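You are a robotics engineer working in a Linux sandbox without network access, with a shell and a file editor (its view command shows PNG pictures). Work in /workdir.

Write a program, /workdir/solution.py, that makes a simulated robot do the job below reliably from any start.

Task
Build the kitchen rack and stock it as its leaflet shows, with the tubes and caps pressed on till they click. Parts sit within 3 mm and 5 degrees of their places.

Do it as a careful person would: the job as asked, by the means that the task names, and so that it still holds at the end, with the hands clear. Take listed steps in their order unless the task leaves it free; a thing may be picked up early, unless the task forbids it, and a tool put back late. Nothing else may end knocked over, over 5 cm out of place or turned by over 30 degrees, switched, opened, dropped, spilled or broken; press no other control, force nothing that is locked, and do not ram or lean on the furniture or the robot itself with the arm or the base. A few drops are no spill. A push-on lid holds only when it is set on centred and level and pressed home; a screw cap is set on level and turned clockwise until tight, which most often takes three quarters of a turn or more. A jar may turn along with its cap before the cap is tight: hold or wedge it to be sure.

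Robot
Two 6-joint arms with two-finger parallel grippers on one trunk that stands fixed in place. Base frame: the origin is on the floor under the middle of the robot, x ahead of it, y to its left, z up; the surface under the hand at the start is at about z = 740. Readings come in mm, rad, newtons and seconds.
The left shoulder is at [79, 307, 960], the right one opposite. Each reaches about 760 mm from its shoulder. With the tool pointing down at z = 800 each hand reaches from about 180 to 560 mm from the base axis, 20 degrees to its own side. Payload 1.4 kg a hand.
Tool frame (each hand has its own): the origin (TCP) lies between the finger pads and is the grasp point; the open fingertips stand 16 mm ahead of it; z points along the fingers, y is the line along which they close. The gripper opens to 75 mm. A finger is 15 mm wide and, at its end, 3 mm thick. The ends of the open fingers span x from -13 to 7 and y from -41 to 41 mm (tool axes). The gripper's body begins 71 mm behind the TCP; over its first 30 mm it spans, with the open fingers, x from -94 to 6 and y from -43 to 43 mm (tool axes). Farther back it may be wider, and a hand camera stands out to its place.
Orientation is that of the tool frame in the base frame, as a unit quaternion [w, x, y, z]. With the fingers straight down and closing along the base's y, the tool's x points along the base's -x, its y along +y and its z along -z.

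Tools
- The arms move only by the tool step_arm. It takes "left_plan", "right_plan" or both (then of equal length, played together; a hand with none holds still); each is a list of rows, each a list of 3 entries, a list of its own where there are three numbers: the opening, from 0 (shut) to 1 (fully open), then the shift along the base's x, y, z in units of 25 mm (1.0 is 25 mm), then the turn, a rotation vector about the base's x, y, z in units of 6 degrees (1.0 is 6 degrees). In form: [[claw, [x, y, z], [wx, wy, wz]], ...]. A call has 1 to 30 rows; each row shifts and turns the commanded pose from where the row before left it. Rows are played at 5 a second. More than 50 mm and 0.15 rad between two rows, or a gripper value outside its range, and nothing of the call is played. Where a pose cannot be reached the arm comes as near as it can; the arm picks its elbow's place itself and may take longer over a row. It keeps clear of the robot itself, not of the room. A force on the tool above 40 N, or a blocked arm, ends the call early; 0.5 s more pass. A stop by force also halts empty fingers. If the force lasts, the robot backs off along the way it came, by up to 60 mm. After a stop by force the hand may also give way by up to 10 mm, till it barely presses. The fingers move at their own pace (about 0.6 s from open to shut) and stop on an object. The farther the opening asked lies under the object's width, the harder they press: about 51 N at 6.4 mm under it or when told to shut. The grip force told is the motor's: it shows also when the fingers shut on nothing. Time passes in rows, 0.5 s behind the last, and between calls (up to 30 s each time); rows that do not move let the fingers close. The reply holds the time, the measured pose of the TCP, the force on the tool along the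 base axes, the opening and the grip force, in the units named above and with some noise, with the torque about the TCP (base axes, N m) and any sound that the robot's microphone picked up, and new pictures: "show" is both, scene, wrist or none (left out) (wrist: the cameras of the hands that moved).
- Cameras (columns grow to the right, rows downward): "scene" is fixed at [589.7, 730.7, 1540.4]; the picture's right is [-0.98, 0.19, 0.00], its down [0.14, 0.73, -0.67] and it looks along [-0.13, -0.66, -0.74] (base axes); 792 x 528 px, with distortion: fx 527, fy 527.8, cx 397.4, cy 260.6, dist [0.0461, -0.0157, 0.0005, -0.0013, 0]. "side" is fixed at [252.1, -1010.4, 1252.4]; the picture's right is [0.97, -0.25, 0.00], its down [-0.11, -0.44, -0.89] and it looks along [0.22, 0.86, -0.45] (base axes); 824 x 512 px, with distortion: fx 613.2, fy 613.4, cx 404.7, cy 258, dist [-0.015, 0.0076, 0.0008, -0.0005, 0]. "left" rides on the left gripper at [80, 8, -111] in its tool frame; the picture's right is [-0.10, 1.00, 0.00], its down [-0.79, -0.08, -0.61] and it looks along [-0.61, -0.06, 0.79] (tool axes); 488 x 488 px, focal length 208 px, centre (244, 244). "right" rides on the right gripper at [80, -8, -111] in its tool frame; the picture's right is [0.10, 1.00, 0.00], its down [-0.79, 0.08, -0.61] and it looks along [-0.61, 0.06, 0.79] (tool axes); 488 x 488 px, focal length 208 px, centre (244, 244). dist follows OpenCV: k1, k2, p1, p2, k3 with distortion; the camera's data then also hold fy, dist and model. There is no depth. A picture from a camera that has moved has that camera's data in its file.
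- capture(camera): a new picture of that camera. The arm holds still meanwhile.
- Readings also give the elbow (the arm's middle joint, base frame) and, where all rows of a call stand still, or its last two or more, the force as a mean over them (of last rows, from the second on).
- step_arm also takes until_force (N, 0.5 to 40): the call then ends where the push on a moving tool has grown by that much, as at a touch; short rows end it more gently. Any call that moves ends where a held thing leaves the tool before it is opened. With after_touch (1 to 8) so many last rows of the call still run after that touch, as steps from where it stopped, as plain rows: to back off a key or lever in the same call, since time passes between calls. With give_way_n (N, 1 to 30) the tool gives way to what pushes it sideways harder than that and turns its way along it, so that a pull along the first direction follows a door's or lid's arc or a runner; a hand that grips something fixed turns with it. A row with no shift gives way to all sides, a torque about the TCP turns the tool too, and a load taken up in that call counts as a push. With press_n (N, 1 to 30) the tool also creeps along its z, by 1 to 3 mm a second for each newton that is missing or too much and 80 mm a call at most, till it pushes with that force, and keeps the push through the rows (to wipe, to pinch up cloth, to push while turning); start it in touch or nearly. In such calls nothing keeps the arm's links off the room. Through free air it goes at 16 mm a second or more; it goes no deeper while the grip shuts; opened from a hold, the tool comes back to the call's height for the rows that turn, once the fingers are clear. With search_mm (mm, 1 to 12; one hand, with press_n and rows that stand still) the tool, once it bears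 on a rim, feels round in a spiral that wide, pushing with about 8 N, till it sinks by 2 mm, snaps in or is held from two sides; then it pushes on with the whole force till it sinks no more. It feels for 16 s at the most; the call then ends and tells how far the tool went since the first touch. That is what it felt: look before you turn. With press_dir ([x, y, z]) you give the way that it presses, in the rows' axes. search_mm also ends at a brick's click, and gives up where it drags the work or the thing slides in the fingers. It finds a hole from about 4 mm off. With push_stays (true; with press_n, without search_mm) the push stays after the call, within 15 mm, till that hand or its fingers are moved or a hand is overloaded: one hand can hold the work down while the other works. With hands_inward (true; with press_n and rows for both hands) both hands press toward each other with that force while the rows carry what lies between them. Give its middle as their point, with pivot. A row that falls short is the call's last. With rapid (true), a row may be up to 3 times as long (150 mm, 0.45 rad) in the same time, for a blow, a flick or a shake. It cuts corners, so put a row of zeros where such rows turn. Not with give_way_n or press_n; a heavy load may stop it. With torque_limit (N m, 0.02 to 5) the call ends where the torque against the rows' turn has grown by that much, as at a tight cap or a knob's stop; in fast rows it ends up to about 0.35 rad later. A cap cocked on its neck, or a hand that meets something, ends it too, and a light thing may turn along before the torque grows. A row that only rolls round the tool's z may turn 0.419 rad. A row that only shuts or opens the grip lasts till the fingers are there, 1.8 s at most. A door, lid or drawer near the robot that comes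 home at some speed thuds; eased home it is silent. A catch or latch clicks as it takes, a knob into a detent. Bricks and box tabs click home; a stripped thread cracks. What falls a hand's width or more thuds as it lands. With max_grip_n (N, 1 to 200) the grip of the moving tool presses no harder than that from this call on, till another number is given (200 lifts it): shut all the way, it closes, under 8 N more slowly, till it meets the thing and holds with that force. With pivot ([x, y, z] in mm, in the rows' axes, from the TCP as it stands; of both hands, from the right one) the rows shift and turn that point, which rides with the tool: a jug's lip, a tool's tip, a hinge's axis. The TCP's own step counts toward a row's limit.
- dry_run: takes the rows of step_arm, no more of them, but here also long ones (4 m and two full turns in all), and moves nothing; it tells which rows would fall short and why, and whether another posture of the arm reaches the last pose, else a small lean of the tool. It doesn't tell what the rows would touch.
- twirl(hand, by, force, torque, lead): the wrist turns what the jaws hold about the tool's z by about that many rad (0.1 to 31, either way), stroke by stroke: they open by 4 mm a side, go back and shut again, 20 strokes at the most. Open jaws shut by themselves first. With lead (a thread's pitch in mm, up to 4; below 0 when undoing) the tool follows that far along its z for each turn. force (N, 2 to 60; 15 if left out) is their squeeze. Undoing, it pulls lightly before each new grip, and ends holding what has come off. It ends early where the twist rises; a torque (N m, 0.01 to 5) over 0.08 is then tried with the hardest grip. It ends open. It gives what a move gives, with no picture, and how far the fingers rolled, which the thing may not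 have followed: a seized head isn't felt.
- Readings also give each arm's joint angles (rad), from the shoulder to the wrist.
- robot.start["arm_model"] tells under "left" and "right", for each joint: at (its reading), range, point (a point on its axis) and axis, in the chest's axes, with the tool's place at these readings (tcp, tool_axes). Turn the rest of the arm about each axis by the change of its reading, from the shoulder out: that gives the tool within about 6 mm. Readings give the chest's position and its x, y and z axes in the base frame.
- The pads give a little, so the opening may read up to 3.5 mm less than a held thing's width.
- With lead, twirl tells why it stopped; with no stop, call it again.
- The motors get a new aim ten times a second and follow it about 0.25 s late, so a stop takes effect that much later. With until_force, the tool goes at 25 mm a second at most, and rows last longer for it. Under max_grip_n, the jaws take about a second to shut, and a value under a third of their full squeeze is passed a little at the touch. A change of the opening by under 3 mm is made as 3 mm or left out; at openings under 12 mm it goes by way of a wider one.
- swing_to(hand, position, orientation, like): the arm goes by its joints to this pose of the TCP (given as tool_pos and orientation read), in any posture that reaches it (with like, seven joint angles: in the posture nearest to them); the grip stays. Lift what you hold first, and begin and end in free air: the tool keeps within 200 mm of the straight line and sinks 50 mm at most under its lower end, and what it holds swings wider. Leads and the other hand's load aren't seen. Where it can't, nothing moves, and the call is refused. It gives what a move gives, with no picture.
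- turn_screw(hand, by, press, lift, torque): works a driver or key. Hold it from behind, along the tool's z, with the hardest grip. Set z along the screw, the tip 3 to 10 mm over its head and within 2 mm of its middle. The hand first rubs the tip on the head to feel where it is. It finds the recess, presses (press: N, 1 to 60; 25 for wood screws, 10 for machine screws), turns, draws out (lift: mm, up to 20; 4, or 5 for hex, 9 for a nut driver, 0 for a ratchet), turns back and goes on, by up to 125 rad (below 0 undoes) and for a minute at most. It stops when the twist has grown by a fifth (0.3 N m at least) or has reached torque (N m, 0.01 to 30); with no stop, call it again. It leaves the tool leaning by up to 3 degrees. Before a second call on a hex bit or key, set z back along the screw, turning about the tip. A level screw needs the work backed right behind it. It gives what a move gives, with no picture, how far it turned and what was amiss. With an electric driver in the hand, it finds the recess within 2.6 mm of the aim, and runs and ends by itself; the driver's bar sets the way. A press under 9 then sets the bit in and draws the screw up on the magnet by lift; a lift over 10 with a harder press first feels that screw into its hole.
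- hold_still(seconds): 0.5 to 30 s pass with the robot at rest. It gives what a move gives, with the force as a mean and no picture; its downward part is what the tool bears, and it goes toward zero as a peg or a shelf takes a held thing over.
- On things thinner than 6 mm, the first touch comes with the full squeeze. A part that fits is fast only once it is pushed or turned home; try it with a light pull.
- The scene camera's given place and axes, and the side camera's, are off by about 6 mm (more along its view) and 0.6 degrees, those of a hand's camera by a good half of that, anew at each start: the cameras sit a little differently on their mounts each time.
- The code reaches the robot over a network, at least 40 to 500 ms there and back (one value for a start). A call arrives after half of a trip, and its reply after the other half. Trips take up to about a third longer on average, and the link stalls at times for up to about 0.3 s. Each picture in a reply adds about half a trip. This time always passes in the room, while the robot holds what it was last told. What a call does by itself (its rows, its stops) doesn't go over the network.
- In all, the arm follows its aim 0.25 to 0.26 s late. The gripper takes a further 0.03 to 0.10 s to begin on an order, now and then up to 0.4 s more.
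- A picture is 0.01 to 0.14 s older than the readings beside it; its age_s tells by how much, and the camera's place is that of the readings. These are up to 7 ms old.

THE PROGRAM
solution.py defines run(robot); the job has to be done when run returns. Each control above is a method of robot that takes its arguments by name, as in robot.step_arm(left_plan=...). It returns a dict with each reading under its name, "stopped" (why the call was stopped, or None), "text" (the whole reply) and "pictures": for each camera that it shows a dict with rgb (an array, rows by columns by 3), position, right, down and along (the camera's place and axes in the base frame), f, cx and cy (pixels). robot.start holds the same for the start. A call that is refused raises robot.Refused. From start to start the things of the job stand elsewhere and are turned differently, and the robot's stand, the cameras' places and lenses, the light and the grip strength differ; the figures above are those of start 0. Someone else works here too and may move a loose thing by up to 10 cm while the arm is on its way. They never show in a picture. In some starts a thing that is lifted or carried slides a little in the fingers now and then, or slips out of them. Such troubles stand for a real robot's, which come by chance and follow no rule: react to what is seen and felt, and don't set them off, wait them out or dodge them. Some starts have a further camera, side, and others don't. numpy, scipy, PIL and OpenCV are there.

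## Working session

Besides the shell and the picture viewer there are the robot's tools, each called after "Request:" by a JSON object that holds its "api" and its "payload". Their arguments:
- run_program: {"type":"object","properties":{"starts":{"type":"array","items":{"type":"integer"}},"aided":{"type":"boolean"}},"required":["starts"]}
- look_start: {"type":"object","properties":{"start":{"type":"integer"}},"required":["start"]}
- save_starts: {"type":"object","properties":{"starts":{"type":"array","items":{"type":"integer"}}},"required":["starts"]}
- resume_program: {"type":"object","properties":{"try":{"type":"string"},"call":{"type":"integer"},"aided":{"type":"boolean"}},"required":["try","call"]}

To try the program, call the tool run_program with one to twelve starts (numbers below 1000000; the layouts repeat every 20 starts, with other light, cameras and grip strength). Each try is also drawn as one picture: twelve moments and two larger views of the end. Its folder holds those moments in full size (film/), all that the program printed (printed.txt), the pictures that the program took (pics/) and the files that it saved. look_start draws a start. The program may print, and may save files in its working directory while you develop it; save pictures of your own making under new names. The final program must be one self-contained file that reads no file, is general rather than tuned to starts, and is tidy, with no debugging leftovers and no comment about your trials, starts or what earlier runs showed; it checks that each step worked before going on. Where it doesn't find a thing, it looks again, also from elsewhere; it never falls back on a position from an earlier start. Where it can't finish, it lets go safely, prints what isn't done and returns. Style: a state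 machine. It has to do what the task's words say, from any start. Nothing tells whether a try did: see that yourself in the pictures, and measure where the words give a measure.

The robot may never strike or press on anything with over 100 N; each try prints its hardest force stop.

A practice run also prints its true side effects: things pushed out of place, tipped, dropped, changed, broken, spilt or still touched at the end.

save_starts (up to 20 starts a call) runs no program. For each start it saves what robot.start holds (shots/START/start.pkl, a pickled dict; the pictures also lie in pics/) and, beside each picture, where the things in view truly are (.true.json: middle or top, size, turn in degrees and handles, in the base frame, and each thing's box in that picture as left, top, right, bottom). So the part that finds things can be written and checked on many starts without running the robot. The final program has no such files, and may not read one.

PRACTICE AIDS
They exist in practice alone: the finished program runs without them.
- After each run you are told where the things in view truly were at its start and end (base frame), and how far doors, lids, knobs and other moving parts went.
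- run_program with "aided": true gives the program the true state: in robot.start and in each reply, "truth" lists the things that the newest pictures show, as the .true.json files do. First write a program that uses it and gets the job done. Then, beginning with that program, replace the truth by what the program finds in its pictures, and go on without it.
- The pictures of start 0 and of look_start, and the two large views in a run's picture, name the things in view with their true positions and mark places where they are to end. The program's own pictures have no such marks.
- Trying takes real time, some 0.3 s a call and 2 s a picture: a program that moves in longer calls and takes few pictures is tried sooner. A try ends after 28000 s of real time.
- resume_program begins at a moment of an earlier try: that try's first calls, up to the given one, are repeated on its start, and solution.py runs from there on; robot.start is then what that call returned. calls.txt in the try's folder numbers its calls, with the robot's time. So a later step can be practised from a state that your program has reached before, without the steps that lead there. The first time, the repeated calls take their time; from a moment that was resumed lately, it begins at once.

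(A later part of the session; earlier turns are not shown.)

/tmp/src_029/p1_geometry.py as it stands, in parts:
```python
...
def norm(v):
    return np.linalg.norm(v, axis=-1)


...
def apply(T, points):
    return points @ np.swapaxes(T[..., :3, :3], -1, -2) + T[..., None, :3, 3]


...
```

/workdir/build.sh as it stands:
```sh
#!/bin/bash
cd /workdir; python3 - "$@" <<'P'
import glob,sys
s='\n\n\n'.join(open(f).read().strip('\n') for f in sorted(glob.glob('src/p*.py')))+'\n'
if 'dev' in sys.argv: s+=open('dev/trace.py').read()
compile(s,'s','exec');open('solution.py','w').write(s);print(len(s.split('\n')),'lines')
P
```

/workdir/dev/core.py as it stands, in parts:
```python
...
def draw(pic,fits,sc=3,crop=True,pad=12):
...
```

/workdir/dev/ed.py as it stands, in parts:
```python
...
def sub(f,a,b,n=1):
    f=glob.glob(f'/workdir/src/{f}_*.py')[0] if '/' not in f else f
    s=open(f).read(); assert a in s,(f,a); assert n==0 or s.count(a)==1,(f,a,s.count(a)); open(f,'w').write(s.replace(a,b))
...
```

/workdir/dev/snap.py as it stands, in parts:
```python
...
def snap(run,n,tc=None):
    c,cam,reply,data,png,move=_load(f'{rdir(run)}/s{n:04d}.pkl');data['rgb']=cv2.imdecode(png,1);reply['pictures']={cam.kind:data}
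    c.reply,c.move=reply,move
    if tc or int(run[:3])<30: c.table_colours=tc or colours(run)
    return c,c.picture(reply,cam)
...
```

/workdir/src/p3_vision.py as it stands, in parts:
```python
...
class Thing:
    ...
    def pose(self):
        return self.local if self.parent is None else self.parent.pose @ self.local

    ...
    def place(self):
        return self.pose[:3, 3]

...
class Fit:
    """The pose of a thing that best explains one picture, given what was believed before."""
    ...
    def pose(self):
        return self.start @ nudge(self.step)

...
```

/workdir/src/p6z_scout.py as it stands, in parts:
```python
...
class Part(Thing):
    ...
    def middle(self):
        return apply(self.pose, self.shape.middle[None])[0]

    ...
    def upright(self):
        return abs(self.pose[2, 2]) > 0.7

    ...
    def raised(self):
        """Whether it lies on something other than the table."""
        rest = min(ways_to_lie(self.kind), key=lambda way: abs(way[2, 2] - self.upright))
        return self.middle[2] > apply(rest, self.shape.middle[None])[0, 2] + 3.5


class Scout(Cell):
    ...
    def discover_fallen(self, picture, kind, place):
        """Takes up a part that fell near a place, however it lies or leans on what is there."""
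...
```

```bash
cd /workdir; cat src/p8* src/p9*; cat dev/trace.py
```

```text
# ---------------------------------------------------------------- handling the parts

BETWEEN_PADS = np.array([1, 0, 1, 0, 1, 0])
IN_HAND = np.array([1.0, 0.25, 1.0, 0.4 * DEG, 1.0 * DEG, 0.4 * DEG])
SLIDE = np.array([4.0, 0.2, 4.0, 0.5 * DEG, 5 * DEG, 0.5 * DEG])
RACK_SLIP = spread(8, 0, 0, 5)
BOX_GRIP, FULL_GRIP = 14, 200
PRESS_FORCES = (16, 21, 26, 30, 34, 38, 42, 46, 52, 58)


class Handler(Scout):
    """Takes, carries, fits and tows parts, and checks each time that it worked."""

    def __init__(self, robot):
        super().__init__(robot)
        self.way_back, self.astray = None, None

    def approach(self, arm, pose, **options):
        if self.glide(arm, pose, **options)["stopped"]:
            raise Trouble(f"the {arm.name} hand met something")

    def confirm(self, arm, part):
        """Looks whether a part and its neighbours still lie where they did, and measures them; grazing views are left out."""
        picture, kind, before = self.look(arm), part.kind, part.place
        near = [p for p in self.loose if norm(p.place - part.place) < p.shape.radius + part.shape.radius + 90
                and (p is part or unit(picture.camera.place - p.middle)[2] > 0.3)]
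        seen = {p: self.review(picture, p) for p in sorted(near, key=lambda p: (p.shape.shiny, -p.shape.radius))}
        if seen[part] is False or not set(seen) <= set(self.parts) or part.kind != kind or norm(part.place - before) > 18:
            raise Trouble(f"things have moved around the {kind}")
        return seen[part]

    def holds(self, arm):
        width = GRIPS[arm.held.kind].width
        return max(width - 4.5, 1.0) < arm.opening < width + 3.5

    def take(self, move):
        """Grips a part and lifts it."""
        arm, part, grip = move.arm, move.part, GRIPS[move.part.kind].poses[move.grip]
        self.park(self.other(arm))
        self.travel(arm, moved(part.pose @ move.hold, Z * HOVER), move.opening)
        part.loosen(lying_doubt(part.kind, part.pose, 3, 3))
        seen = self.confirm(arm, part)
        if arm.joints(moved(part.pose @ move.hold, np.outer((0, 22), Z)))[1].min() < LEAST_SLACK - 2:
            raise Trouble(f"the {part.kind} is out of reach")
        self.approach(arm, moved(part.pose @ move.hold, Z * 22))
        if not (self.confirm(arm, part) or seen):
            part.sightings = 1
            raise Trouble(f"the {part.kind} can't be made out")
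        lay, tool = part.pose, part.pose @ move.hold
        self.approach(arm, tool)
        self.settle(arm, tool)
        gentle = family(part.kind) == "box"
        self.play(arm, claw=0, hold=7 if gentle else 3, max_grip_n=BOX_GRIP if gentle else FULL_GRIP)
        doubt = adjoint(inverse(arm.pose)) @ (part.jacobian() - arm.jacobian())
        self.belief.replace(part.at, adjoint(grip) @ (doubt * BETWEEN_PADS[:, None]))
        part.local, part.parent = nudge(twist_of(inverse(arm.pose) @ tool) * BETWEEN_PADS) @ inverse(grip), arm
        part.loosen(IN_HAND, grip)
        arm.held, self.way_back = part, move._replace(goal=part.pose, rest=lay, turn=frame(), release=move.opening, tray=None)
        if not self.holds(arm):
            raise Trouble(f"the grip on the {part.kind} failed")
        self.approach(arm, moved(arm.pose, Z * HOVER), step=10)
        self.watch(move, [])

    def watch(self, move, marks):
        """Measures the held part, which may have slid, and the things that it is guided by."""
        arm, part = move.arm, move.part
        picture = self.look(arm)
        if not self.holds(arm):
            raise Trouble(f"the {part.kind} slipped out")
        any(self.measure(picture, part, SLIDE * size, GRIPS[part.kind].poses[move.grip]) for size in (1, 2.5))
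        return [self.measure(picture, mark, RACK_SLIP if mark is move.tray else None) for mark in marks]

    def marks(self, move):
        """The parts of the rack that show where a move is to end."""
        if move.tray is None:
            return []
        below = [] if move.tray.parent is None else [move.tray.parent]
        return [move.tray] + below + [p for p in self.carried_by(move.tray) if p is not move.part]

    def over(self, move, height):
        """The tool's pose with the held part this far above its goal."""
        goal = move.goal if move.tray is None else move.tray.pose @ shift(*move.place)
        return moved(goal @ move.turn @ inverse(move.part.local), Z * height)

    def miss(self, move):
        """The way from its goal to the held part."""
        return (move.part.pose - self.over(move, 0) @ move.part.local)[:3, 3]

    def bring(self, move):
        """Carries the held part to just above its goal, and lines it up there by sight."""
        self.travel(move.arm, self.over(move, HOVER))
        self.watch(move, self.marks(move))
        if move.tray is not None:
            self.line_up(move)

    def line_up(self, move):
        """Always comes from above, in short steps, since the hand strays whenever its joints turn round."""
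        arm, low = move.arm, 6 if family(move.part.kind) == "box" else 16
        for _ in range(3):
            seen = []
            for steps in (16, 10), (6, 3):
                for above in steps:
                    self.approach(arm, self.over(move, low + above))
                seen += self.watch(move, self.marks(move))
            if not any(seen):
                self.astray = move.tray
                raise Trouble("the rack is not where it stood")
            if norm(self.miss(move)[:2]) < 2.5:
                break
        for above in np.linspace(1.5, 0, 5):
            self.approach(arm, self.over(move, low + above), hold=2)
            if norm(self.miss(move)[:2]) < 0.8:
                break

    def slide_in(self, move, heights):
        """Lowers the held part by short steps, each aimed anew; False if it lands on the top of a peg or tube."""
        arm, free = move.arm, move.arm.force[2]
        for height in heights:
            self.approach(arm, self.over(move, height), hold=2)
            if self.miss(move)[2] > max(7, height + 2) and (arm.force[2] > free + 9 or height < 7):
                return False
        return True

    def pushing(self, arm, command, point, force):
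        """The command that adds a downward force at a point of the tool."""
        return link_frames(arm.side, bearing_down(arm.side, joints_for(arm.side, command)[0], point, force))[-1]

    def press_on(self, move):
        """Slides a tube or cap over its peg and presses harder and harder till it clicks."""
        arm = move.arm
        self.sounds.clear()
        on_the_peg = self.slide_in(move, (14, 12, 9, 5, 2))
        light = arm.command if on_the_peg else arm.reading
        for force in PRESS_FORCES * on_the_peg:
            push = blend(arm.command, self.pushing(arm, light, move.part.local[:3, 3], force), 2)
            too_far = norm((push[-1] - arm.reading)[:3, 3]) > MOST_LEAD
            if self.clicked() or self.miss(move)[2] > 7 or too_far or not self.reaches(arm, push):
                break
            self.play(arm, push, hold=2)
        self.play(arm, blend(arm.command, light, 3), hold=2)
        self.rack.loosen(spread(1.5, 0.1, 0.02, 0.7))
        if self.clicked() and self.miss(move)[2] > 3:
            self.approach(arm, self.over(move, 0), hold=1)
        return self.clicked()

    def clicked(self):
        return "snap" in "".join(self.sounds)

    def lower(self, move):
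        """Lowers a tray or a box, or a small part that goes on the table, till it rests."""
        if move.tray is None:
            self.approach(move.arm, self.over(move, 12))
            self.settle(move.arm, self.over(move, 12), 2.0)
            self.approach(move.arm, self.over(move, -1), step=6, hold=2)
        elif not self.slide_in(move, (13, 11, 8, 4, -1) if family(move.part.kind) == "shelf" else (4, 2, -1)):
            return False
        return self.miss(move)[2] < 5

    def release(self, move):
        """Lets go of the part at its goal, draws back and looks whether it is there."""
        arm, part = move.arm, move.part
        self.play(arm, claw=move.release, hold=3, max_grip_n=FULL_GRIP)
        arm.held = None
        if move.tray is None:
            part.put(move.rest, lying_doubt(part.kind, move.rest, 4, 3))
        else:
            doubt = {"box": spread(2, 0.2, 0.05, 1.5), "shelf": spread(0.7, 2, 1, 0.4)}.get(family(part.kind), spread(0.3, 0.7, 0.4, 0.01))
            part.put(shift(*move.place) @ move.turn, doubt, move.tray)
        self.approach(arm, moved(arm.pose, Z * HOVER))
        picture = self.look(arm)
        if move.tray is None:
            self.review(picture, part)
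        for thing in self.marks(move) + [part] * (move.tray is not None):
            self.measure(picture, thing, RACK_SLIP if thing is move.tray else None)

    def in_place(self, move):
        """Whether a part that was let go on the rack sits well within what the task allows."""
        miss = twist_of(inverse(shift(*move.place) @ move.turn) @ move.part.local)
        return clicks(move.part.kind) or (norm(miss[:2]) < 2.0 and abs(miss[2]) < 3 and norm(miss[3:]) < 3 * DEG)

    def set_down(self, arm):
        """Lowers what a hand holds right where it is, and lets go."""
        lowest = apply(arm.held.pose, arm.held.shape.corners)[:, 2].min()
        self.glide(arm, moved(arm.pose, Z * (TABLE_Z - lowest)), step=6, until_force=12)
        self.play(arm, claw=arm.opening + 16, hold=3)
        arm.held = None
        self.glide(arm, moved(arm.pose, Z * HOVER))

    def free_hand(self, arm):
        """Draws a hand up and away after a trouble; what it holds goes back to where it lay."""
        self.play(arm, hold=2)
        if arm.held is not None and not self.holds(arm):
            self.lose(arm.held)
            arm.held = None
            self.play(arm, claw=max(self.way_back.release, arm.opening + 10), hold=3, max_grip_n=FULL_GRIP)
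        arm.command = arm.reading
        if self.space(arm).gaps(*arm.balls(arm.q, arm.opening, arm.load)).min() < 5:
            self.glide(arm, moved(arm.pose, Z * 35))
        if arm.held is not None:
            self.bring(self.way_back)
            self.lower(self.way_back)
            self.release(self.way_back)

    def drag(self, tow):
        """Sets the shut fingers behind an edge of a part, slides it along and looks how far it came."""
        arm, part = tow.arm, tow.part
        self.park(self.other(arm))
        self.travel(arm, moved(part.pose @ tow.hook, Z * 30), 0)
        part.loosen(lying_doubt(part.kind, part.pose, 3, 3))
        self.confirm(arm, part)
        self.approach(arm, moved(part.pose @ tow.hook, Z * 10))
        self.confirm(arm, part)
        self.approach(arm, part.pose @ tow.hook, hold=1)
        start, count = arm.command, int(norm(tow.way) / 6) + 1
        way = tow.way + unit(tow.way) * 6
        rows = [self.pushing(arm, moved(start, way * k / count), FINGERTIP_POINT, 2) for k in range(count + 1)]
        if self.play(arm, rows, hold=1)["stopped"]:
            self.glide(arm, moved(arm.pose, Z * HOVER))
        else:
            self.play(arm, [moved(start, way - unit(way) * 4 + Z * up) for up in (5, 20, HOVER)])
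        poses = [*tow.swept[::-2], part.pose]
        part.sightings = 1 + self.relocate(self.look(arm), part, part, poses, lying_doubt(part.kind, part.pose, 10, 6))
# ---------------------------------------------------------------- the state machine

MOST_TROUBLES, MOST_MOVES = 30, 70


class Job:
    """Each state is a method that does its work, checks it and returns the next state."""

    def __init__(self, robot):
        self.cell = Handler(robot)
        self.plan = Planner(self.cell)
        self.move, self.unfound = None, set()
        self.troubles = self.moves = 0

    def run(self):
        state = self.look_around
        while state is not None:
            state = self.step(state)

    def step(self, state):
        try:
            return state()
        except (Trouble, self.cell.robot.Refused) as trouble:
            print(f"{state.__name__}: {trouble}")
            self.troubles += 1
            return self.recover if self.troubles < MOST_TROUBLES else self.give_up

    def look_around(self):
        self.cell.overview()
        return self.find_parts

    def find_parts(self):
        self.cell.survey()
        self.cell.map_table()
        self.unfound = set(self.cell.lacking())
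        return self.choose

    def choose(self):
        step = self.plan.next_step()
        if step is None:
            return self.finish
        if not self.unfound.issuperset(self.cell.lacking()):
            return self.find_parts
        if "base" in self.unfound or all(p.kind != step[0] for p in self.plan.stock):
            self.troubles += MOST_TROUBLES // 4
            raise Trouble("not found: " + ", ".join(sorted(self.unfound)))
        self.move, self.moves = self.plan.next_move(), self.moves + 1
        if self.moves > MOST_MOVES:
            return self.give_up
        if self.move is None:
            for part in self.plan.stock:
                if part.kind == step[0]:
                    part.sightings = 1
                    part.loosen(lying_doubt(part.kind, part.pose, 10, 8))
            self.troubles += 2
            raise Trouble(f"no way to bring a {step[0]}")
        return self.tow if isinstance(self.move, Tow) else self.take

    def tow(self):
        self.cell.drag(self.move)
        self.plan.note_failure(self.move)
        self.move = None
        return self.choose

    def take(self):
        self.cell.take(self.move)
        return self.bring

    def bring(self):
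        self.cell.bring(self.move)
        return self.fit

    def fit(self):
        cell, move = self.cell, self.move
        pressed = move.tray is not None and clicks(move.part.kind)
        for _ in range(3):
            if cell.press_on(move) if pressed else cell.lower(move):
                return self.release
            cell.line_up(move)
        raise Trouble(f"the {move.part.kind} does not go home")

    def release(self):
        move = self.move
        self.cell.release(move)
        if move.tray is not None and not self.cell.in_place(move):
            move.part.put(move.part.pose, spread(4, 3, 0.5, 2))
            raise Trouble(f"the {move.part.kind} is off its place")
        self.move = None
        return self.choose

    def recover(self):
        cell = self.cell
        if self.move is not None:
            self.plan.note_failure(self.move)
            self.move = None
        for arm in cell.arms:
            cell.free_hand(arm)
        if cell.astray is not None:
            cell.find_rack(cell.astray)
            cell.astray = None
        return self.find_parts

    def finish(self):
        for arm in self.cell.arms:
            self.cell.park(arm)
        print("The rack is built and stocked.")

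    def give_up(self):
        cell = self.cell
        for arm in cell.arms:
            with contextlib.suppress(Trouble, cell.robot.Refused):
                cell.free_hand(arm)
            with contextlib.suppress(Trouble, cell.robot.Refused):
                if arm.held is not None:
                    cell.set_down(arm)
                cell.park(arm)
        undone = [f"{len(places)} x {step[0]}" for step in STEPS if (places := self.plan.open_places(*step))]
        print("Not done: " + ", ".join(undone) if undone else "The rack is built and stocked.")


def run(robot):
    Job(robot).run()


# ================= DEV TRACE
import sys,os,pickle,time,traceback,io
np.set_printoptions(precision=1,suppress=True,linewidth=220)
_NAME={'base':'rack base','beige shelf':'rack shelf','orange shelf':'rack shelf','cap':'corner cap','blue box':'food bag box','pink box':'glove box','yellow box':'baking paper box'}
class _Spy:
    def __init__(s,r): s.r=r;s.start=s.last=r.start;s.Refused=r.Refused;s.n=0;s.npic=0
    def __getattr__(s,k):
        f=getattr(s.r,k)
        def g(**kw):
            s.n+=1;r=f(**kw)
            if k=='dry_run':
                if 'fall short' in r['text']: print(f'   ?? #{s.n} dry',r['text'][:200])
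                return r
            s.last=r
            x=' / '.join(l for l in r['text'].split('\n') if not l.startswith(('left_','right_','chest','t:','left joints','right joints','truth','heard','stops so far')) and l.strip())[:300]
            if x: print(f'   ?? #{s.n}',x)
            if r.get('stopped') or r.get('heard'): print(f'   !! #{s.n} t{r["t"]}',r.get('stopped') or '',r.get('heard') or '')
            return r
        return g
def _truth(c,t):
    mid=apply(t.pose,t.shape.middle[None])[0]
    T=[x for x in c.robot.last.get('truth',[]) if x['name']==_NAME.get(t.kind,t.kind)]
    x=min(T,key=lambda x:norm(np.array(x['centre'])-mid),default=None)
    if x is None or norm(x['centre']-mid)>120: return ''
    return f"T{(x['centre']-mid).round().astype(int)}"+(f"y{(x['yaw']-heading(t.pose[:3,0])/DEG+90)%180-90:.0f}" if t.shape.radius>60 else '')+f"t{x['tilt']}/{np.degrees(np.arccos(np.clip(t.pose[2,2],-1,1))):.0f}"
_S=dict(fits=[],pic=None,c=None)
def _flush():
    pic,F,c=_S['pic'],_S['fits'],_S['c']
    if pic is None: return
    rgb=pic.rgb;im=cv2.resize(np.clip((rgb[...,::-1]/max(np.percentile(rgb,99),1))**.8*240,0,255).astype('uint8'),None,fx=2,fy=2,interpolation=cv2.INTER_CUBIC)
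    for f in F:
        if not len(f.outline.points): continue
        uv=f.outline.pixels(f.pose);met=getattr(f,'met',np.zeros(len(uv)))
        if len(met)!=len(uv): met=np.zeros(len(uv))
        for u,b,m in zip(uv,f.outline.border,met): cv2.circle(im,tuple(np.int32(np.clip((u+.5)*2-.5,-99,2000)*16)),15,((0,255,0) if b else (255,255,0)) if m>.4 else (0,0,255),-1,cv2.LINE_AA,4)
    cv2.imwrite(f'v{pic.n:04d}.jpg',im,[cv2.IMWRITE_JPEG_QUALITY,85])
    txt=[f"{f.kind[:8]}{'' if f.acc else ' NO'} q{f.quality:.2f} n{f.count:.0f} s{f.surprise:.1f}{getattr(f,'v','')} {f.step[:3]}{np.degrees(f.step[3:])} {f.tr}" for f in F if f.count and f.kind!='probe']
    if _S.get('state') in('look_around','find_parts'): txt=[t.split(' [')[0] for t in txt if ' NO' in t]
    print(f'  look #{pic.n} {pic.camera.kind[0]}',' | '.join(txt));_S['pic']=None;_S['fits']=[]
def _patch():
    fi,fa,pi,pl=Fit.__init__,Fit.accept,Cell.picture,Cell.play
    def init(s,picture,thing,*a,**k):
        fi(s,picture,thing,*a,**k);s.acc=False;s.kind=thing.kind;s.tr=_truth(_S['c'],thing) if _S['c'] and thing.kind in SHAPES else ''
        if picture is _S['pic'] and thing.kind!='probe': _S['fits'].append(s)
    def acc(s):
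        fa(s);s.acc=True;s.tr=_truth(_S['c'],s.thing) if _S['c'] and s.thing.kind in SHAPES else ''
    def pic(s,reply,camera):
        _flush()
        with open(f's{s.robot.n:04d}.pkl','wb') as o: _P(o).dump((s,camera,{k:v for k,v in reply.items() if k!='pictures'},{k:v for k,v in reply['pictures'][camera.kind].items() if k!='rgb'},cv2.imencode('.png',reply['pictures'][camera.kind]['rgb'])[1],getattr(_S.get('job'),'move',None)))
        p=pi(s,reply,camera);p.n=s.robot.n;_S.update(pic=p,c=s);return p
    def play(s,arm,commands=(),*a,**k):
        _flush();r=pl(s,arm,commands,*a,**k)
        if _S.get('state') in('fit','tow') or 'claw' in k:
            m=_S['job'].move;miss=''
            if arm.held is not None and hasattr(m,'turn'):
                G=s.over(m,0)@m.part.local;miss=f'miss {(m.part.pose-G)[:3,3]} {np.degrees(twist_of(m.part.pose@inverse(G))[3:])}'
            print(f"    #{s.robot.n} t{r['t']} {miss} lead {(arm.command-arm.reading)[:3,3]} F{arm.force} w{arm.opening} g{r[arm.name+'_grasp_force']}")
        return r
    Fit.__init__,Fit.accept,Cell.picture,Cell.play=init,acc,pic,play
    ju=Colours.judge
    def judge(s,pose):
        v=ju(s,pose)
        if _S['fits'] and _S['fits'][-1].outline.shape is s.shape and not hasattr(_S['fits'][-1],'v'): _S['fits'][-1].v=f' f{v.filled:.2f} v{v.in_view:.2f}'
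        return v
    Colours.judge=judge
    st=Job.step
    def step(s,state):
        _flush();_S.update(state=state.__name__,job=s,c=s.cell);R=s.cell.robot
        if state.__name__ in('choose','take','bring','fit','tow','find_parts','recover','finish','release','check'): _save(s,state.__name__,f'ck{R.n:04d}_{state.__name__}.pkl')
        m=s.move;d=''
        if state.__name__=='take':
            P=m.part.pose@m.hold;Q=m.goal@m.turn@GRIPS[m.part.kind].poses[m.grip]
            d=f"{m.part.kind} {m.arm.name} cost {m.cost:.1f} from {m.part.place} to {m.goal[:3,3]} {m.tray.kind if m.tray else 'table'} grip {m.grip} at {GRIPS[m.part.kind].points[m.grip]} open {m.opening}/{m.release} z {P[:3,2].round(2).tolist()} -> z {Q[:3,2].round(2).tolist()} x {Q[:3,0].round(2).tolist()} slack {m.arm.joints(P)[1]:.0f} {m.arm.joints(Q)[1]:.0f}"
        if state.__name__=='tow': d=f"{m.part.kind} {m.arm.name} {m.part.place} way {m.way} z {(m.part.pose@m.hook)[:3,2].round(2).tolist()}"
        print(f"== #{R.n} t{R.last['t']} {state.__name__} {d}")
        r=st(s,state);_flush();return r
    Job.step=step
class _P(pickle.Pickler):
    def persistent_id(s,o):
        if isinstance(o,_Spy): return 'robot'
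        if isinstance(o,Shape):
            for k,v in SHAPES.items():
                if v is o: return 'S'+k
        if isinstance(o,type) and globals().get(o.__name__) is o and o.__module__==Job.__module__: return 'C'+o.__name__
def _save(job,state,f):
    with open(f,'wb') as o: _P(o).dump((job,state,job.cell.robot.n))
def _load(f,robot):
    class U(pickle.Unpickler):
        def persistent_load(s,p): return robot if p=='robot' else SHAPES[p[1:]] if p[0]=='S' else globals()[p[1:]]
    return U(open(f,'rb')).load()
def run(robot):
    out=sys.stdout;sys.stdout=open('log.txt','w',buffering=1);R=_Spy(robot);_patch();t0=time.process_time()
    try:
        if robot.start['t']>1:
            job,state,R.n=_load(open('/workdir/dev/resume.txt').read().strip(),R)
            for a in job.cell.arms: a.read(robot.start)
            state=getattr(job,state)
            while state is not None: state=job.step(state)
        else: Job(R).run()
    except BaseException: traceback.print_exc(file=sys.stdout)
    _flush();print('END t',R.last['t'],'calls',R.n,'cpu',round(time.process_time()-t0))
    L=open('log.txt').read().split('\n');print('\n'.join([l[:150] for l in L if l and l[0] not in ' ='][-8:]),file=out)
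```

```bash
cd /workdir; cat src/p4* src/p5*; cat dev/ov.py dev/snap.py dev/sim0.py dev/sim1.py dev/ed.py dev/ev.sh
```

```text
# ---------------------------------------------------------------- arms

class Arm:
    """One arm: its readings, its command, and the model of how the true pose departs from them."""

    def __init__(self, belief, name, readings):
        self.belief, self.name, self.side = belief, name, 1 if name == "left" else -1
        self.offsets = belief.add(np.array([1, 1, 1, 2, 2, 2]) * DEG, np.array([0, 0.4, 0, 0, 0, 0]) * DEG)
        self.waves = belief.add(np.full(12, 0.5 * DEG))
        self.backlash = belief.add(np.full(6, 0.08 * DEG), 0.08 * DEG)
        self.footing = belief.add(spread(6, 4, 0.6, 0.3), np.array([0, 0, 0, 0, -0.6 * DEG, 0]))
        self.rest = belief.add(self.REST)
        self.berth = shift(280, 520 * self.side, 1030) @ aimed(45 * DEG * self.side, 15 * DEG)
        self.q, self.lag, self.held, self.opening = None, np.zeros(6), None, -1
        self.fingers = Thing(belief, "fingers", None, frame(), spread(0.1, 0.1, 0.05, 0.05), self)
        self.read(readings)
        self.command, self.claw = self.reading, min(1.0, self.opening / FULL_OPENING)
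        right, along = np.array([-0.0977 * self.side, 0.9952, 0]), np.array([-0.61, -0.0597 * self.side, 0.7902])
        mount = frame(Rotation.from_matrix(np.c_[right, np.cross(along, right), along]).as_matrix(), (80.6, 8 * self.side, -110.6))
        self.camera = Thing(belief, name, None, mount, spread(2.5, 3.5, 0.4, 0.4), self)

    REST = spread(0.9, 0.9, 0.3, 0.3)

    def read(self, readings):
        w, x, y, z = readings[self.name + "_orientation"]
        self.reading = frame(Rotation.from_quat([x, y, z, w]).as_matrix(), readings[self.name + "_tool_pos"])
        self.force = np.array(readings.get(self.name + "_mean force", readings[self.name + "_ft_force"]), float)
        opening = readings[self.name + "_gripper_width"]
        if abs(opening - self.opening) > 0.25:
            self.opening, self.fingers.shape = opening, hand_shape(opening)
        q = joints_for(self.side, self.reading)[0]
        if self.q is not None and np.abs(q - self.q).max() > 0.0015:
            self.lag = np.clip(self.lag + (q - self.q) / (0.15 * DEG), -1, 1)
            keep = np.exp(-norm(q - self.q) / 0.8 - 0.04)
            belief = self.belief
            belief.x[self.rest] *= keep
            belief.P[self.rest] *= keep
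            belief.P[:, self.rest] *= keep
            belief.loosen(self.rest, self.REST * np.sqrt(1 - keep ** 2))
        self.q = q

    def joint_errors(self, q):
        x = self.belief.x
        return x[self.offsets] + x[self.waves][:6] * np.sin(q) + x[self.waves][6:] * np.cos(q) - x[self.backlash] * self.lag

    @property
    def foot(self):
        origin = shift(60, 300 * self.side, 920)
        return origin @ nudge(self.belief.x[self.footing]) @ inverse(origin)

    @property
    def links(self):
        return [self.foot @ T for T in link_frames(self.side, self.q + self.joint_errors(self.q))]

    @property
    def pose(self):
        """Where the tool truly is."""
        return self.tool_at(self.q)

    def tool_at(self, q):
        return self.foot @ link_frames(self.side, q + self.joint_errors(q))[-1] @ nudge(self.belief.x[self.rest])

    def jacobian(self):
        belief, signs = self.belief, (-self.side, 1, 1, 1, self.side, self.side)
        axes = np.array([s * adjoint(T)[:, 3 + k] for T, k, s in zip(self.links, (2, 1, 1, 1, 0, 2), signs)]).T
        J = belief.columns(self.offsets, axes)
        J[:, self.waves] = np.c_[axes * np.sin(self.q), axes * np.cos(self.q)]
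        J[:, self.backlash] = -axes * self.lag
        J[:, self.footing] = adjoint(shift(60, 300 * self.side, 920))
        J[:, self.rest] = adjoint(self.pose)
        return J

    def joints(self, tool):
        """Joint readings at which the tool truly has these poses, and the slack left there."""
        q, slack = joints_for(self.side, inverse(self.foot) @ tool @ inverse(nudge(self.belief.x[self.rest])))
        q = q - self.joint_errors(q - self.joint_errors(q))
        return q, np.minimum(slack, joint_slack(q))

    def reading_for(self, tool):
        return link_frames(self.side, self.joints(tool)[0])[-1]

    def balls(self, q, opening, load=None):
        """Places and radii of balls that fill the hand, the forearm and a load (shape, pose in the hand)."""
        hand = hand_balls(self.side, opening)
        if load is not None:
            hand = np.vstack([hand, np.c_[apply(load[1], load[0].balls[:, :3]), load[0].balls[:, 3]]])
        links = link_frames(self.side, q + self.joint_errors(q))
        places = [apply(self.tool_at(q), hand[:, :3]), apply(links[2], FOREARM_BALLS[:, :3]), apply(links[3], WRIST_BALLS[:, :3])]
        return np.concatenate(places, -2), np.r_[hand[:, 3], FOREARM_BALLS[:, 3], WRIST_BALLS[:, 3]]

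    @property
    def load(self):
        return None if self.held is None else (self.held.shape, self.held.local)


# ---------------------------------------------------------------- free space

ROBOT_STAND = Shape([block((-178, 178), (-440, 440), (780, 1020))], STEEL,
                    blocks=[(0, 0, 178, 440, 0, 780, 868), (60, 300, 70, 70, 70, 858, 1020)])
TRAVEL_FLOOR, UNSEEN_TOP = TABLE_Z + 58, TABLE_Z + 300


def on_grid(grid, places):
    """The values of a grid over the table, under these places."""
    at = (places[..., :2] - TABLE_GRID[0, 0, :2]) / GRID_STEP
    return map_coordinates(grid, np.moveaxis(at, -1, 0), order=1, mode="nearest")


class Space:
    """What an arm has to keep clear of: a floor, solids given as (shape, pose), the other arm's balls,
    and what may stand where the table was not seen, given as a grid of distances."""

    def __init__(self, solids, other_arm=None, to_unseen=None):
        self.solids = [(shape, inverse(pose)) for shape, pose in solids]
        self.other, self.to_unseen = other_arm, to_unseen

    def gaps(self, places, radii, table=True, within=40.0):
        """Each ball's distance from the nearest obstacle, where that is under the given reach."""
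        flat = places.reshape(-1, 3)
        size = np.broadcast_to(radii, places.shape[:-1]).ravel()
        nearest = flat[:, 2] - TRAVEL_FLOOR if table else np.full(len(flat), np.inf)
        low, high = flat.min(0) - within - size.max(), flat.max(0) + within + size.max()
        for shape, to_shape in self.solids:
            centre = -to_shape[:3, 3] @ to_shape[:3, :3]
            if norm(centre - np.clip(centre, low, high)) < shape.radius:
                local = flat @ to_shape[:3, :3].T + to_shape[:3, 3]
                near = np.flatnonzero(np.maximum(shape.low - local, local - shape.high).max(1) < within + size)
                nearest[near] = np.minimum(nearest[near], shape.distance(local[near]))
        if self.to_unseen is not None:
            nearest = np.minimum(nearest, outside(on_grid(self.to_unseen, flat), flat[:, 2] - UNSEEN_TOP))
        if self.other is not None:
            centres, sizes = self.other
            far, which = cKDTree(centres).query(flat, 3, distance_upper_bound=within + 110)
            nearest = np.minimum(nearest, (far - np.append(sizes, 0)[which]).min(1) - 15)
        return np.minimum(nearest - size, within).reshape(places.shape[:-1])


def clearance(space, shape, poses, within=40.0):
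    """How far a solid is from all else, at each of these poses."""
    return space.gaps(apply(poses, shape.balls[:, :3]), shape.balls[:, 3], table=False, within=within).min(-1)


def joint_path(a, b, step):
    """Joint angles from a to b, about step mm of the hand's way apart."""
    n = int(joint_distance(a, b) / step) + 2
    return a + np.linspace(0, 1, n)[:, None] * (b - a)


def joint_distance(a, b):
    return norm((a - b) * (550, 450, 380, 220, 200, 130))


def find_route(arm, goal, space, room, opening):
    """Joint angles to pass from where the arm is to the goal, with this much room but at the ends; or None."""
    rng = np.random.default_rng(room)
    nodes = [arm.q, goal]
    for end in (arm.q, goal):
        tool = arm.tool_at(end)
        inward = -unit((tool[:3, 3] - (60, 300 * arm.side, 0)) * (1, 1, 0))
        steps = [Z * up + inward * back for up, back in ((40, 0), (90, 20), (150, 50), (220, 110), (50, 70), (110, 140))]
        q, slack = arm.joints(moved(tool[None], np.array(steps + [-80 * tool[:3, 2]])))
        nodes += list(q[slack > 3])
    for _ in range(24):
        high = arm.q + rng.uniform(-0.2, 1.2, 6) * (goal - arm.q)
        high[1:3] = rng.uniform(-0.1, 0.8), rng.uniform(1.5, 2.2)
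        high[3] = rng.uniform(-0.1, 0.1) + (arm.q[1:4].sum() + goal[1:4].sum()) / 2 - high[1:3].sum()
        nodes.append(np.clip(high, JOINT_LOW + 0.05, JOINT_HIGH - 0.05))
    nodes = np.array(nodes)
    at_ends = space.gaps(*arm.balls(nodes[:2], opening, arm.load))
    upright = arm.held is not None and arm.held.shape.radius > 80

    def free(a, b):
        path = joint_path(nodes[a], nodes[b], 14)
        way = np.array([joint_distance(path, end) for end in nodes[:2]])
        need = np.minimum((at_ends[:, None] - 2 + room / 250 * way[..., None]).min(0), room)
        leans = upright and (arm.tool_at(path) @ arm.held.local)[:, 2, 2].min() < np.cos(40 * DEG)
        return not leans and (space.gaps(*arm.balls(path, opening, arm.load)) > need).all()

    cost, checked = joint_distance(nodes[:, None], nodes) + 60, set()
    for _ in range(300):
        length, before = dijkstra(cost, False, 1, return_predecessors=True)
        if length[0] > 1e5:
            break
        way = [0]
        while way[-1] != 1:
            way.append(before[way[-1]])
        for leg in zip(way, way[1:]):
            if leg not in checked and not free(*leg):
                cost[leg] = cost[leg[::-1]] = 1e6
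                break
            checked.add(leg)
        else:
            return nodes[way]
    return None


from snap import *
from lab import truth,kind_of
for run in sys.argv[1:]:
    N=snaps(run);c=Scout(start_of(run));Q=[]
    for n in N[1:9]:
        o,p=snap(run,n)
        for a in c.arms: a.read(o.reply)
        a=c.arms[p.camera.kind=='right'];p=c.picture(o.reply,a.camera);f=c.fit(p,a.fingers);Q.append(f'{f.quality:.2f}/{f.surprise:.0f}'[1:]);c.measure(p,a.fingers);c.scan(p)
    T=[t for t in o.reply['truth'] if kind_of(t)];E=[]
    for p in c.parts:
        d=min((np.array(t['centre'])-p.middle for t in T if family(kind_of(t))==family(p.kind)),key=norm,default=np.ones(3)*99)
        if norm(d)<45: E.append(d[:2])
    E=np.array(E);x=c.belief.x
    print(run,c.lacking(),len(E),'mean',E.mean(0).round(),'sd',E.std(0).round(1),*[x[a.footing][:3].round() for a in c.arms],*Q)
from core import *
import core,types
class _Dummy: pass
def _load(f):
    class U(pickle.Unpickler):
        def persistent_load(s,p): return None if p=='robot' else SHAPES[p[1:]] if p[0]=='S' else getattr(core,p[1:])
    return U(open(f,'rb')).load()
def rdir(run): return '/workdir/runs/'+run.replace('_','_start')
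@functools.cache
def colours(run):
    o={}
    for n in snaps(run)[1::-1]:
        c,p=snap(run,n,dict(left=USUAL_TABLE,right=USUAL_TABLE));o[p.camera.kind]=p.true_table_colour(p.camera.parent.fingers)
    return o
def snap(run,n,tc=None):
    c,cam,reply,data,png,move=_load(f'{rdir(run)}/s{n:04d}.pkl');data['rgb']=cv2.imdecode(png,1);reply['pictures']={cam.kind:data}
    c.reply,c.move=reply,move
    if tc or int(run[:3])<30: c.table_colours=tc or colours(run)
    return c,c.picture(reply,cam)
def snaps(run): return sorted(int(f[-8:-4]) for f in glob.glob(rdir(run)+'/s[0-9]*.pkl'))
def ck(run,name): return _load(glob.glob(f'{rdir(run)}/ck{name}*.pkl')[0])
COL={'base':(60,160,60),'beige shelf':(170,200,210),'orange shelf':(40,130,240),'cap':(0,120,0),'blue box':(220,120,40),'pink box':(200,120,240),'yellow box':(0,210,230),'long tube':(60,60,60),'short tube':(140,140,140)}
def topmap(c,s='',sc=2.5):
    W,H=int(1600/sc),int(950/sc);im=np.full((H,W,3),255,'uint8');px=lambda p:np.int32(np.c_[(800-p[:,1])/sc,(1000-p[:,0])/sc])
    if getattr(c,'to_edge',None) is not None:
        G=TABLE_GRID.reshape(-1,3)
        for u,e,f in zip(px(G),c.to_edge.ravel(),c.to_unseen.ravel()):
            if e==0: cv2.circle(im,tuple(map(int,u)),2,(170,170,255) if f<0 else (225,225,225),-1)
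    for t in c.parts: cv2.fillConvexPoly(im,cv2.convexHull(px(apply(t.pose,t.shape.corners))),COL[t.kind])
    for y in (300,-300): cv2.circle(im,tuple(map(int,px(np.array([[60,y,0]]))[0])),int(600/sc),(200,200,200),1)
    cv2.putText(im,str(s),(5,20),0,.6,(0,0,0));cv2.rectangle(im,(0,0),(W-1,H-1),(0,0,0));return im
def start_of(run):
    import json
    o,_=snap(run,0);pics={}
    for k in('left','right'):
        d=json.load(open(f'{rdir(run)}/pics/000_{k}.json'));d['rgb']=cv2.imread(f'{rdir(run)}/pics/000_{k}.png')[...,::-1];pics[k]=d
    class R: start=dict(o.reply,pictures=pics)
    return R
from lab import *
def world(s):
    class R: start=pickle.load(open(f'/workdir/shots/{s}/start.pkl','rb'))
    c=Scout(R);T=truth(s)
    def add(k,P): p=Part(c.belief,k,P,np.ones(6),3);p.sightings=3;c.parts.append(p)
    for t in T:
        if kind_of(t): add(kind_of(t),pose_of(t))
    b=part(c,'base')[0].place;rng=np.random.default_rng(s)
    for k in ('short tube','cap'):
        while 1:
            P=shift(rng.uniform(270,560),b[1]+rng.uniform(-420,0 if k!='cap' else 200))@spin(2,rng.uniform(0,3.14))@ways_to_lie(k)[0]
            if clearance(c.space(),SHAPES[k],P)>20: add(k,P);break
    G=TABLE_GRID;c.bare=1.*((G[...,1]<b[1]+560)&(G[...,1]>-650)&(G[...,0]<b[0]+420)&~((G[...,0]>max(b[0]+200,part(c,'yellow box')[0].place[0]+45))&(abs(G[...,1]-b[1])<215)));c.map_table()
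    for a in c.arms: a.q=a.joints(a.berth)[0]
    return c
def plot(c,site=None,s=''):
    im=np.full((215,350,3),255,'uint8');px=lambda p:np.int32(np.c_[175-p[:,1]/4,(950-p[:,0])/4])
    for t in c.parts:
        H=cv2.convexHull(px(apply(t.pose,t.shape.corners)));cv2.fillConvexPoly(im,H,{'base':(60,160,60),'beige shelf':(170,200,210),'orange shelf':(40,130,240),'cap':(0,120,0),'blue box':(220,120,40),'pink box':(200,120,240),'yellow box':(0,210,230)}.get(t.kind,(90,90,90)))
    cv2.putText(im,str(s),(5,20),0,.6,(0,0,0));cv2.rectangle(im,(0,0),(349,214),(0,0,0));return im
if __name__=='__main__':
  for s in map(int,sys.argv[1:]):
    c=world(s);P=Planner(c);t=time.time();P.choose_site();out=[f'{s}: site {P.site[:2,3]} {heading(P.site[:3,0])/DEG:.0f}']
    def do(m,tag):
        if m is None or not np.isfinite(m.cost): out.append(tag+' FAIL');return False
        if m.tray is None: m.part.local=m.goal
        else: m.part.local=shift(*m.place);m.part.parent=m.tray
        out.append(f'{tag}{m.arm.name[0].upper()}{m.cost:.0f}');return True
    nm=lambda p:p.kind[:2]
    for p in P.in_the_way(SHAPES['base'],P.site[None],18): do(P.put_aside(p),'>'+nm(p))
    do(P.set_base(),'base')
    for p in sorted(P.awkward(),key=lambda p:p.shape.radius):
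        m=P.put_aside(p)
        if m is None and 'box' in p.kind:
            w=P.tow(p)
            if w is None: out.append('TOW FAIL');continue
            for o in P.in_the_way(p.shape,w.swept,14):
                if o is not p: do(P.put_aside(o,[(p.shape,x) for x in w.swept[::3]]),'>>'+nm(o))
            H=p.pose@w.hook;out.append(f'tow{w.arm.name[0].upper()} t{np.degrees(np.arccos(-H[2,2])):.0f} sl{w.arm.joints(H)[1]:.0f} o{w.hook[0,3]:.0f} l{norm(w.way):.0f}');p.local=w.swept[-1]
            if p not in P.awkward(): continue
            m=P.put_aside(p)
        do(m,f'+{nm(p)}({P.checked[p][1]:.0f})')
    cv2.imwrite(f'/tmp/sim{s:02d}.png',plot(c,s=s));out.append('|')
    while P.next_step():
        if not do(P.mount(),''): out.append(P.next_step()[0]);break
    print(*out,f'{time.time()-t:.0f}s',flush=True)
from sim0 import *
def sim(s,seed):
    c=world(s);P=Planner(c);t=time.time();out=[f'{s}/{seed}:'];rng=np.random.default_rng(seed);n=0;when=rng.integers(0,14) if seed else -1;bad=0
    while P.next_step() and n<45:
        m=P.next_move();n+=1
        if m is None:
            out.append('NONE:'+P.next_step()[0]);bad+=1
            if bad>2: break
            continue
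        if n==1: out.append(f'site {P.site[:2,3]} {heading(P.site[:3,0])/DEG:.0f}')
        if isinstance(m,Tow):
            H=m.part.pose@m.hook;out.append(f'TOW{m.part.kind[:2]}{m.arm.name[0].upper()}(t{np.degrees(np.arccos(-H[2,2])):.0f} sl{m.arm.joints(H)[1]:.0f} l{norm(m.way):.0f})');m.part.local=m.swept[-1];continue
        if n-1==when:
            for _ in range(200):
                a=rng.uniform(0,6.3);p=m.part;T=moved(p.pose,rng.uniform(60,100)*np.array([np.cos(a),np.sin(a),0]))
                if clearance(c.space(without=[p]),p.shape,T)>8 and on_grid(c.to_edge,T[None,:3,3])[0]>p.shape.radius and apply(T,p.shape.corners)[:,0].min()>210: p.local=T;out.append(f'*{p.kind[:2]}{T[:2,3].round()}');break
            continue
        if m.tray is None: m.part.local=m.rest;out.append(f'>{m.part.kind[:2]}{m.arm.name[0].upper()}{m.cost:.0f}')
        else: m.part.local=shift(*m.place);m.part.parent=m.tray;h=(m.goal@m.turn@GRIPS[m.part.kind].poses[m.grip]@m.arm.camera.local)[2,3]-m.goal[2,3]-m.part.shape.low[2];out.append(f'{m.arm.name[0].upper()}{m.cost+m.goal[0,3]/100:.0f}'+(f'(h{h:.0f})' if h<25 and clicks(m.part.kind) else ''))
    cv2.imwrite(f'/tmp/sim{s:02d}.png',plot(c,s=s))
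    print(*out,'OK' if not P.next_step() else 'FAILED',f'{time.time()-t:.0f}s',flush=True)
seed=int(sys.argv[1])
for s in map(int,sys.argv[2:]): sim(s,seed and seed+s)
import glob
def sub(f,a,b,n=1):
    f=glob.glob(f'/workdir/src/{f}_*.py')[0] if '/' not in f else f
    s=open(f).read(); assert a in s,(f,a); assert n==0 or s.count(a)==1,(f,a,s.count(a)); open(f,'w').write(s.replace(a,b))
def func(f,name,text):
    """replace def/class block"""
    import re
    f=glob.glob(f'/workdir/src/{f}_*.py')[0];L=open(f).read().split('\n')
    I=[i for i,l in enumerate(L) if re.match(rf'\s*(def|class) {name}\b',l)];assert len(I)==1,(name,I);i=I[0];ind=len(L[i])-len(L[i].lstrip());j=i+1
    while j<len(L) and (not L[j].strip() or len(L[j])-len(L[j].lstrip())>ind): j+=1
    while not L[j-1].strip(): j-=1
    if not text.strip():
        while L[i-1].strip().startswith('@'): i-=1
        while not L[i-1].strip(): i-=1
    L[i:j]=text.strip('\n').split('\n') if text.strip() else [];open(f,'w').write('\n'.join(L))
#!/bin/bash
# events: ev.sh 026_21 [from to]
grep -v 'stops so far\|^  look\|^    #\|== .* \(choose\|bring\|fit\|release\|recover\|find_parts\) $' /workdir/runs/${1/_/_start}/log.txt | awk -v a=${2:-0} -v b=${3:-99999} '{ if (match($0,/#[0-9]+/)) n=substr($0,RSTART+1,RLENGTH-1)+0; if (n>=a && n<=b) print }' | sed -E 's/ +/ /g; s/ t[0-9.]+//; s/ at \[.*(open [0-9./]+).*slack/ \1 sl/; s/\.[0-9]+//g; s/\[ /[/g; s/\.? ?\]/]/g; s/^== //; s/ take / /; s/\. / /g' | grep -v '^ !! #[0-9]* snap$' | cut -c1-150 | head -${4:-45}
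```

```bash
cd /workdir; ./build.sh dev; cat dev/core.py | head -20; cd dev; export OMP_NUM_THREADS=1; time python3 ov.py 029_20 029_28 029_38 2>&1 | cut -c1-220 | tail -20
```

```text
2460 lines
import glob
for _f in sorted(glob.glob('/workdir/src/p*.py')):
    exec(compile(open(_f).read(),_f,'exec'),globals())
import pickle,sys
sys.path.insert(0,'/workdir/dev')
from mont import mont
np.set_printoptions(precision=2,suppress=True,linewidth=170)
def bright(rgb): return np.clip((rgb[...,::-1]/max(np.percentile(rgb,99),1))**.8*240,0,255).astype('uint8')
def draw(pic,fits,sc=3,crop=True,pad=12):
    im=cv2.resize(bright(pic.rgb),None,fx=sc,fy=sc,interpolation=cv2.INTER_CUBIC);U=[]
    for F in fits:
        if not len(F.outline.points): continue
        uv=F.outline.pixels(F.pose);U.append(uv);met=getattr(F,'met',np.zeros(len(uv)))
        if len(met)!=len(uv): met=np.zeros(len(uv))
        for u,b,m in zip(uv,F.outline.border,met): cv2.circle(im,tuple(np.int32(((u+.5)*sc-.5)*16)),15,((0,255,0) if b else (255,255,0)) if m>.4 else (0,0,255),-1,cv2.LINE_AA,4)
    if crop and U:
        U=np.vstack(U);a=np.int32(np.maximum(U.min(0)-pad,0)*sc);b=np.int32((U.max(0)+pad)*sc);im=im[a[1]:b[1],a[0]:b[0]]
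    return np.ascontiguousarray(im)
Traceback (most recent call last):
  File "/workdir/dev/ov.py", line 8, in <module>
    a=c.arms[p.camera.kind=='right'];p=c.picture(o.reply,a.camera);f=c.fit(p,a.fingers);Q.append(f'{f.quality:.2f}/{f.surprise:.0f}'[1:]);c.measure(p,a.fingers);c.scan(p)
                                                                                                                                                                 ~~~~~~^^^
  File "/workdir/src/p6z_scout.py", line 191, in scan
    self.review(picture, part)
    ~~~~~~~~~~~^^^^^^^^^^^^^^^
  File "/workdir/src/p6z_scout.py", line 86, in review
    fit = self.fit(picture, part, lying_doubt(part.kind, part.pose, 10, 8, *(4, 4) * part.raised))
                                                                            ~~~~~~~^~~~~~~~~~~~~
TypeError: can't multiply sequence by non-int of type 'numpy.bool'
real	0m2.925s
user	0m2.786s
sys	0m0.148s
```

```bash
cd /workdir; dev/ev.sh 029_34 480 560; ls runs/029_start34 | grep -E 'ck0(4[89]|5)|s05[01]' | tr '\n' ' '
```

```text
#489 short tube right cost -3 from [462 -592 751] to [315 36 896] beige shelf grip 15 open 40/40 sl 197 65
 ?? #500 stopped in row 5 (right hand): the held thing left the tool; the commanded pose is now the measured one
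 !! #500 stopped in row 5 (right hand): the held thing left the tool; the commanded pose is now the measured one 
bring: the right arm was stopped on its way
ck0486_release.pkl ck0489_choose.pkl ck0489_take.pkl ck0498_bring.pkl ck0500_recover.pkl ck0503_find_parts.pkl ck0575_choose.pkl ck0575_take.pkl ck0589_bring.pkl ck0598_fit.pkl s0507.pkl s0511.pkl s0513.pkl s0516.pkl s0518.pkl 
```

```bash
cd /workdir/dev; export OMP_NUM_THREADS=1; python3 - <<'P'
from ed import *
sub('p6z','return abs(self.pose[2, 2]) > 0.7','return bool(abs(self.pose[2, 2]) > 0.7)')
sub('p6z','return self.middle[2] > apply(rest, self.shape.middle[None])[0, 2] + 3.5','return bool(self.middle[2] > apply(rest, self.shape.middle[None])[0, 2] + 3.5)')
P
time python3 ov.py 029_20 029_28 029_38 029_26 029_31 2>&1 | cut -c1-220 | tail -20
```

```text
029_20 ['long tube', 'short tube'] 15 mean [2. 3.] sd [1.  2.1] [-0.  3.  3.] [ 0. -3.  3.] .74/1 .76/1 .85/1 .82/1 .84/0 .83/0 .79/1 .80/1
029_28 ['short tube'] 16 mean [-2.  1.] sd [1.8 2.3] [2. 3. 1.] [-2. -4.  2.] .83/1 .81/1 .87/0 .81/1 .85/0 .84/0 .67/1 .77/0
029_38 [] 16 mean [ 2. -3.] sd [2.6 2.3] [2. 2. 2.] [-2. -2.  2.] .92/0 .92/0 .93/0 .87/0 .81/1 .86/0 .78/0 .80/0
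029_26 ['long tube'] 16 mean [6. 4.] sd [3.9 2.7] [-5.  3.  1.] [ 5. -3.  3.] .87/0 .86/0 .86/0 .86/1 .87/1 .87/1 .83/0 .83/0
029_31 ['orange shelf', 'long tube'] 15 mean [ 6. -1.] sd [3.7 3.6] [-4.  6.  2.] [ 4. -6.  2.] .83/1 .83/0 .86/1 .82/1 .85/1 .86/1 .77/1 .79/1
real	1m1.875s
user	1m1.684s
sys	0m0.477s
```

```bash
cd /workdir/dev; export OMP_NUM_THREADS=1; python3 - <<'P'
from ed import *
sub('/workdir/dev/snap.py',"    c.reply,c.move=reply,move\n","    c.reply,c.move=reply,move;upgrade(c)\n")
sub('/workdir/dev/snap.py',"def snaps(run)","""def upgrade(c):
    if not hasattr(c,'unsafe'):
        c.unsafe=[];c.lost={}
        if not hasattr(c.belief,'things'): c.belief.things=[*c.parts,c.probe]+[t for a in c.arms for t in (a.fingers,a.camera)]
        for p in c.parts:
            if not hasattr(p,'evidence'): p.evidence=-3 if p.kind=='short tube' else 3
def snaps(run)""")
P
cat > fal0.py <<'P'
from snap import *
import time
run=sys.argv[1];kind=sys.argv[2];place=np.array(eval(sys.argv[3]),float);ims=[]
for n in map(int,sys.argv[4:]):
    c,p=snap(run,n);t=time.time()
    for q in list(c.parts):
        if q.kind==kind and not q.sure: c.parts.remove(q)
    F=[];fi=Fit.__init__
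    def init(s,*a,**k): fi(s,*a,**k);F.append(s)
    Fit.__init__=init
    r=c.discover_fallen(p,kind,place);Fit.__init__=fi
    print(n,r and (r.middle,r.pose[:3,2]),f'{time.time()-t:.1f}s',[t['centre'] for t in c.reply['truth'] if t['name'].split()[-1]==kind.split()[-1] and norm(np.array(t['centre'])[:2]-place[:2])<100])
    F=sorted([f for f in F if f.count],key=lambda f:-f.quality)
    for f in F[:6]: P=p.camera.pose@f.pose;print('  ',f'{f.quality:.2f} {f.count:.0f}',P[:3,3],P[:3,2])
    ims.append(draw(p,F[:1],2,False))
cv2.imwrite('/tmp/v.png',cv2.resize(np.hstack(ims),None,fx=.55,fy=.55,interpolation=cv2.INTER_AREA))
P
python3 fal0.py 029_34 'short tube' '(360,10,880)' 507 511 513 2>&1 | cut -c1-200 | tail -30
```

```text
507 None 2.2s [[326.0, 40.0, 804.0], [400.0, 3.0, 880.0], [436.0, 21.0, 804.0], [436.0, 20.0, 894.0]]
   0.60 38 [318.77 183.8  775.45] [-0.01  0.    1.  ]
   0.60 38 [318.76 185.23 773.73] [-0.  0.  1.]
   0.59 38 [318.72 184.66 774.79] [-0.01 -0.01  1.  ]
   0.59 38 [318.76 185.5  773.55] [-0. -0.  1.]
   0.53 56 [307.24  20.81 891.13] [ 0.03 -0.02  1.  ]
   0.52 28 [421.87  94.23 772.61] [-0.01 -0.    1.  ]
511 None 1.7s [[326.0, 40.0, 804.0], [400.0, 3.0, 880.0], [436.0, 21.0, 804.0], [436.0, 20.0, 894.0]]
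   0.63 29 [319.87 198.06 765.24] [ 0.03  0.94 -0.33]
   0.59 35 [316.26 177.69 771.95] [-0.02 -0.01  1.  ]
   0.58 35 [316.11 177.49 772.  ] [-0.01 -0.    1.  ]
   0.53 60 [304.86   0.07 889.38] [ 0.01 -0.01  1.  ]
   0.45 35 [316.04 169.85 779.12] [ 0.08  0.99 -0.11]
   0.45 34 [317.02 183.42 769.35] [ 0.08  1.   -0.02]
513 None 1.6s [[326.0, 40.0, 804.0], [400.0, 3.0, 880.0], [436.0, 21.0, 804.0], [436.0, 20.0, 894.0]]
   0.93 7 [493.72 104.09 769.55] [ 0.44  0.57 -0.7 ]
   0.59 35 [315.74 176.33 773.18] [ 0. -0.  1.]
   0.56 35 [315.82 176.35 773.23] [ 0. -0.  1.]
   0.56 35 [315.91 176.95 772.63] [ 0. -0.  1.]
   0.50 34 [317.7  187.7  765.64] [ 0.1   0.99 -0.06]
   0.47 35 [315.25 182.59 770.84] [ 0.16  0.99 -0.01]
```

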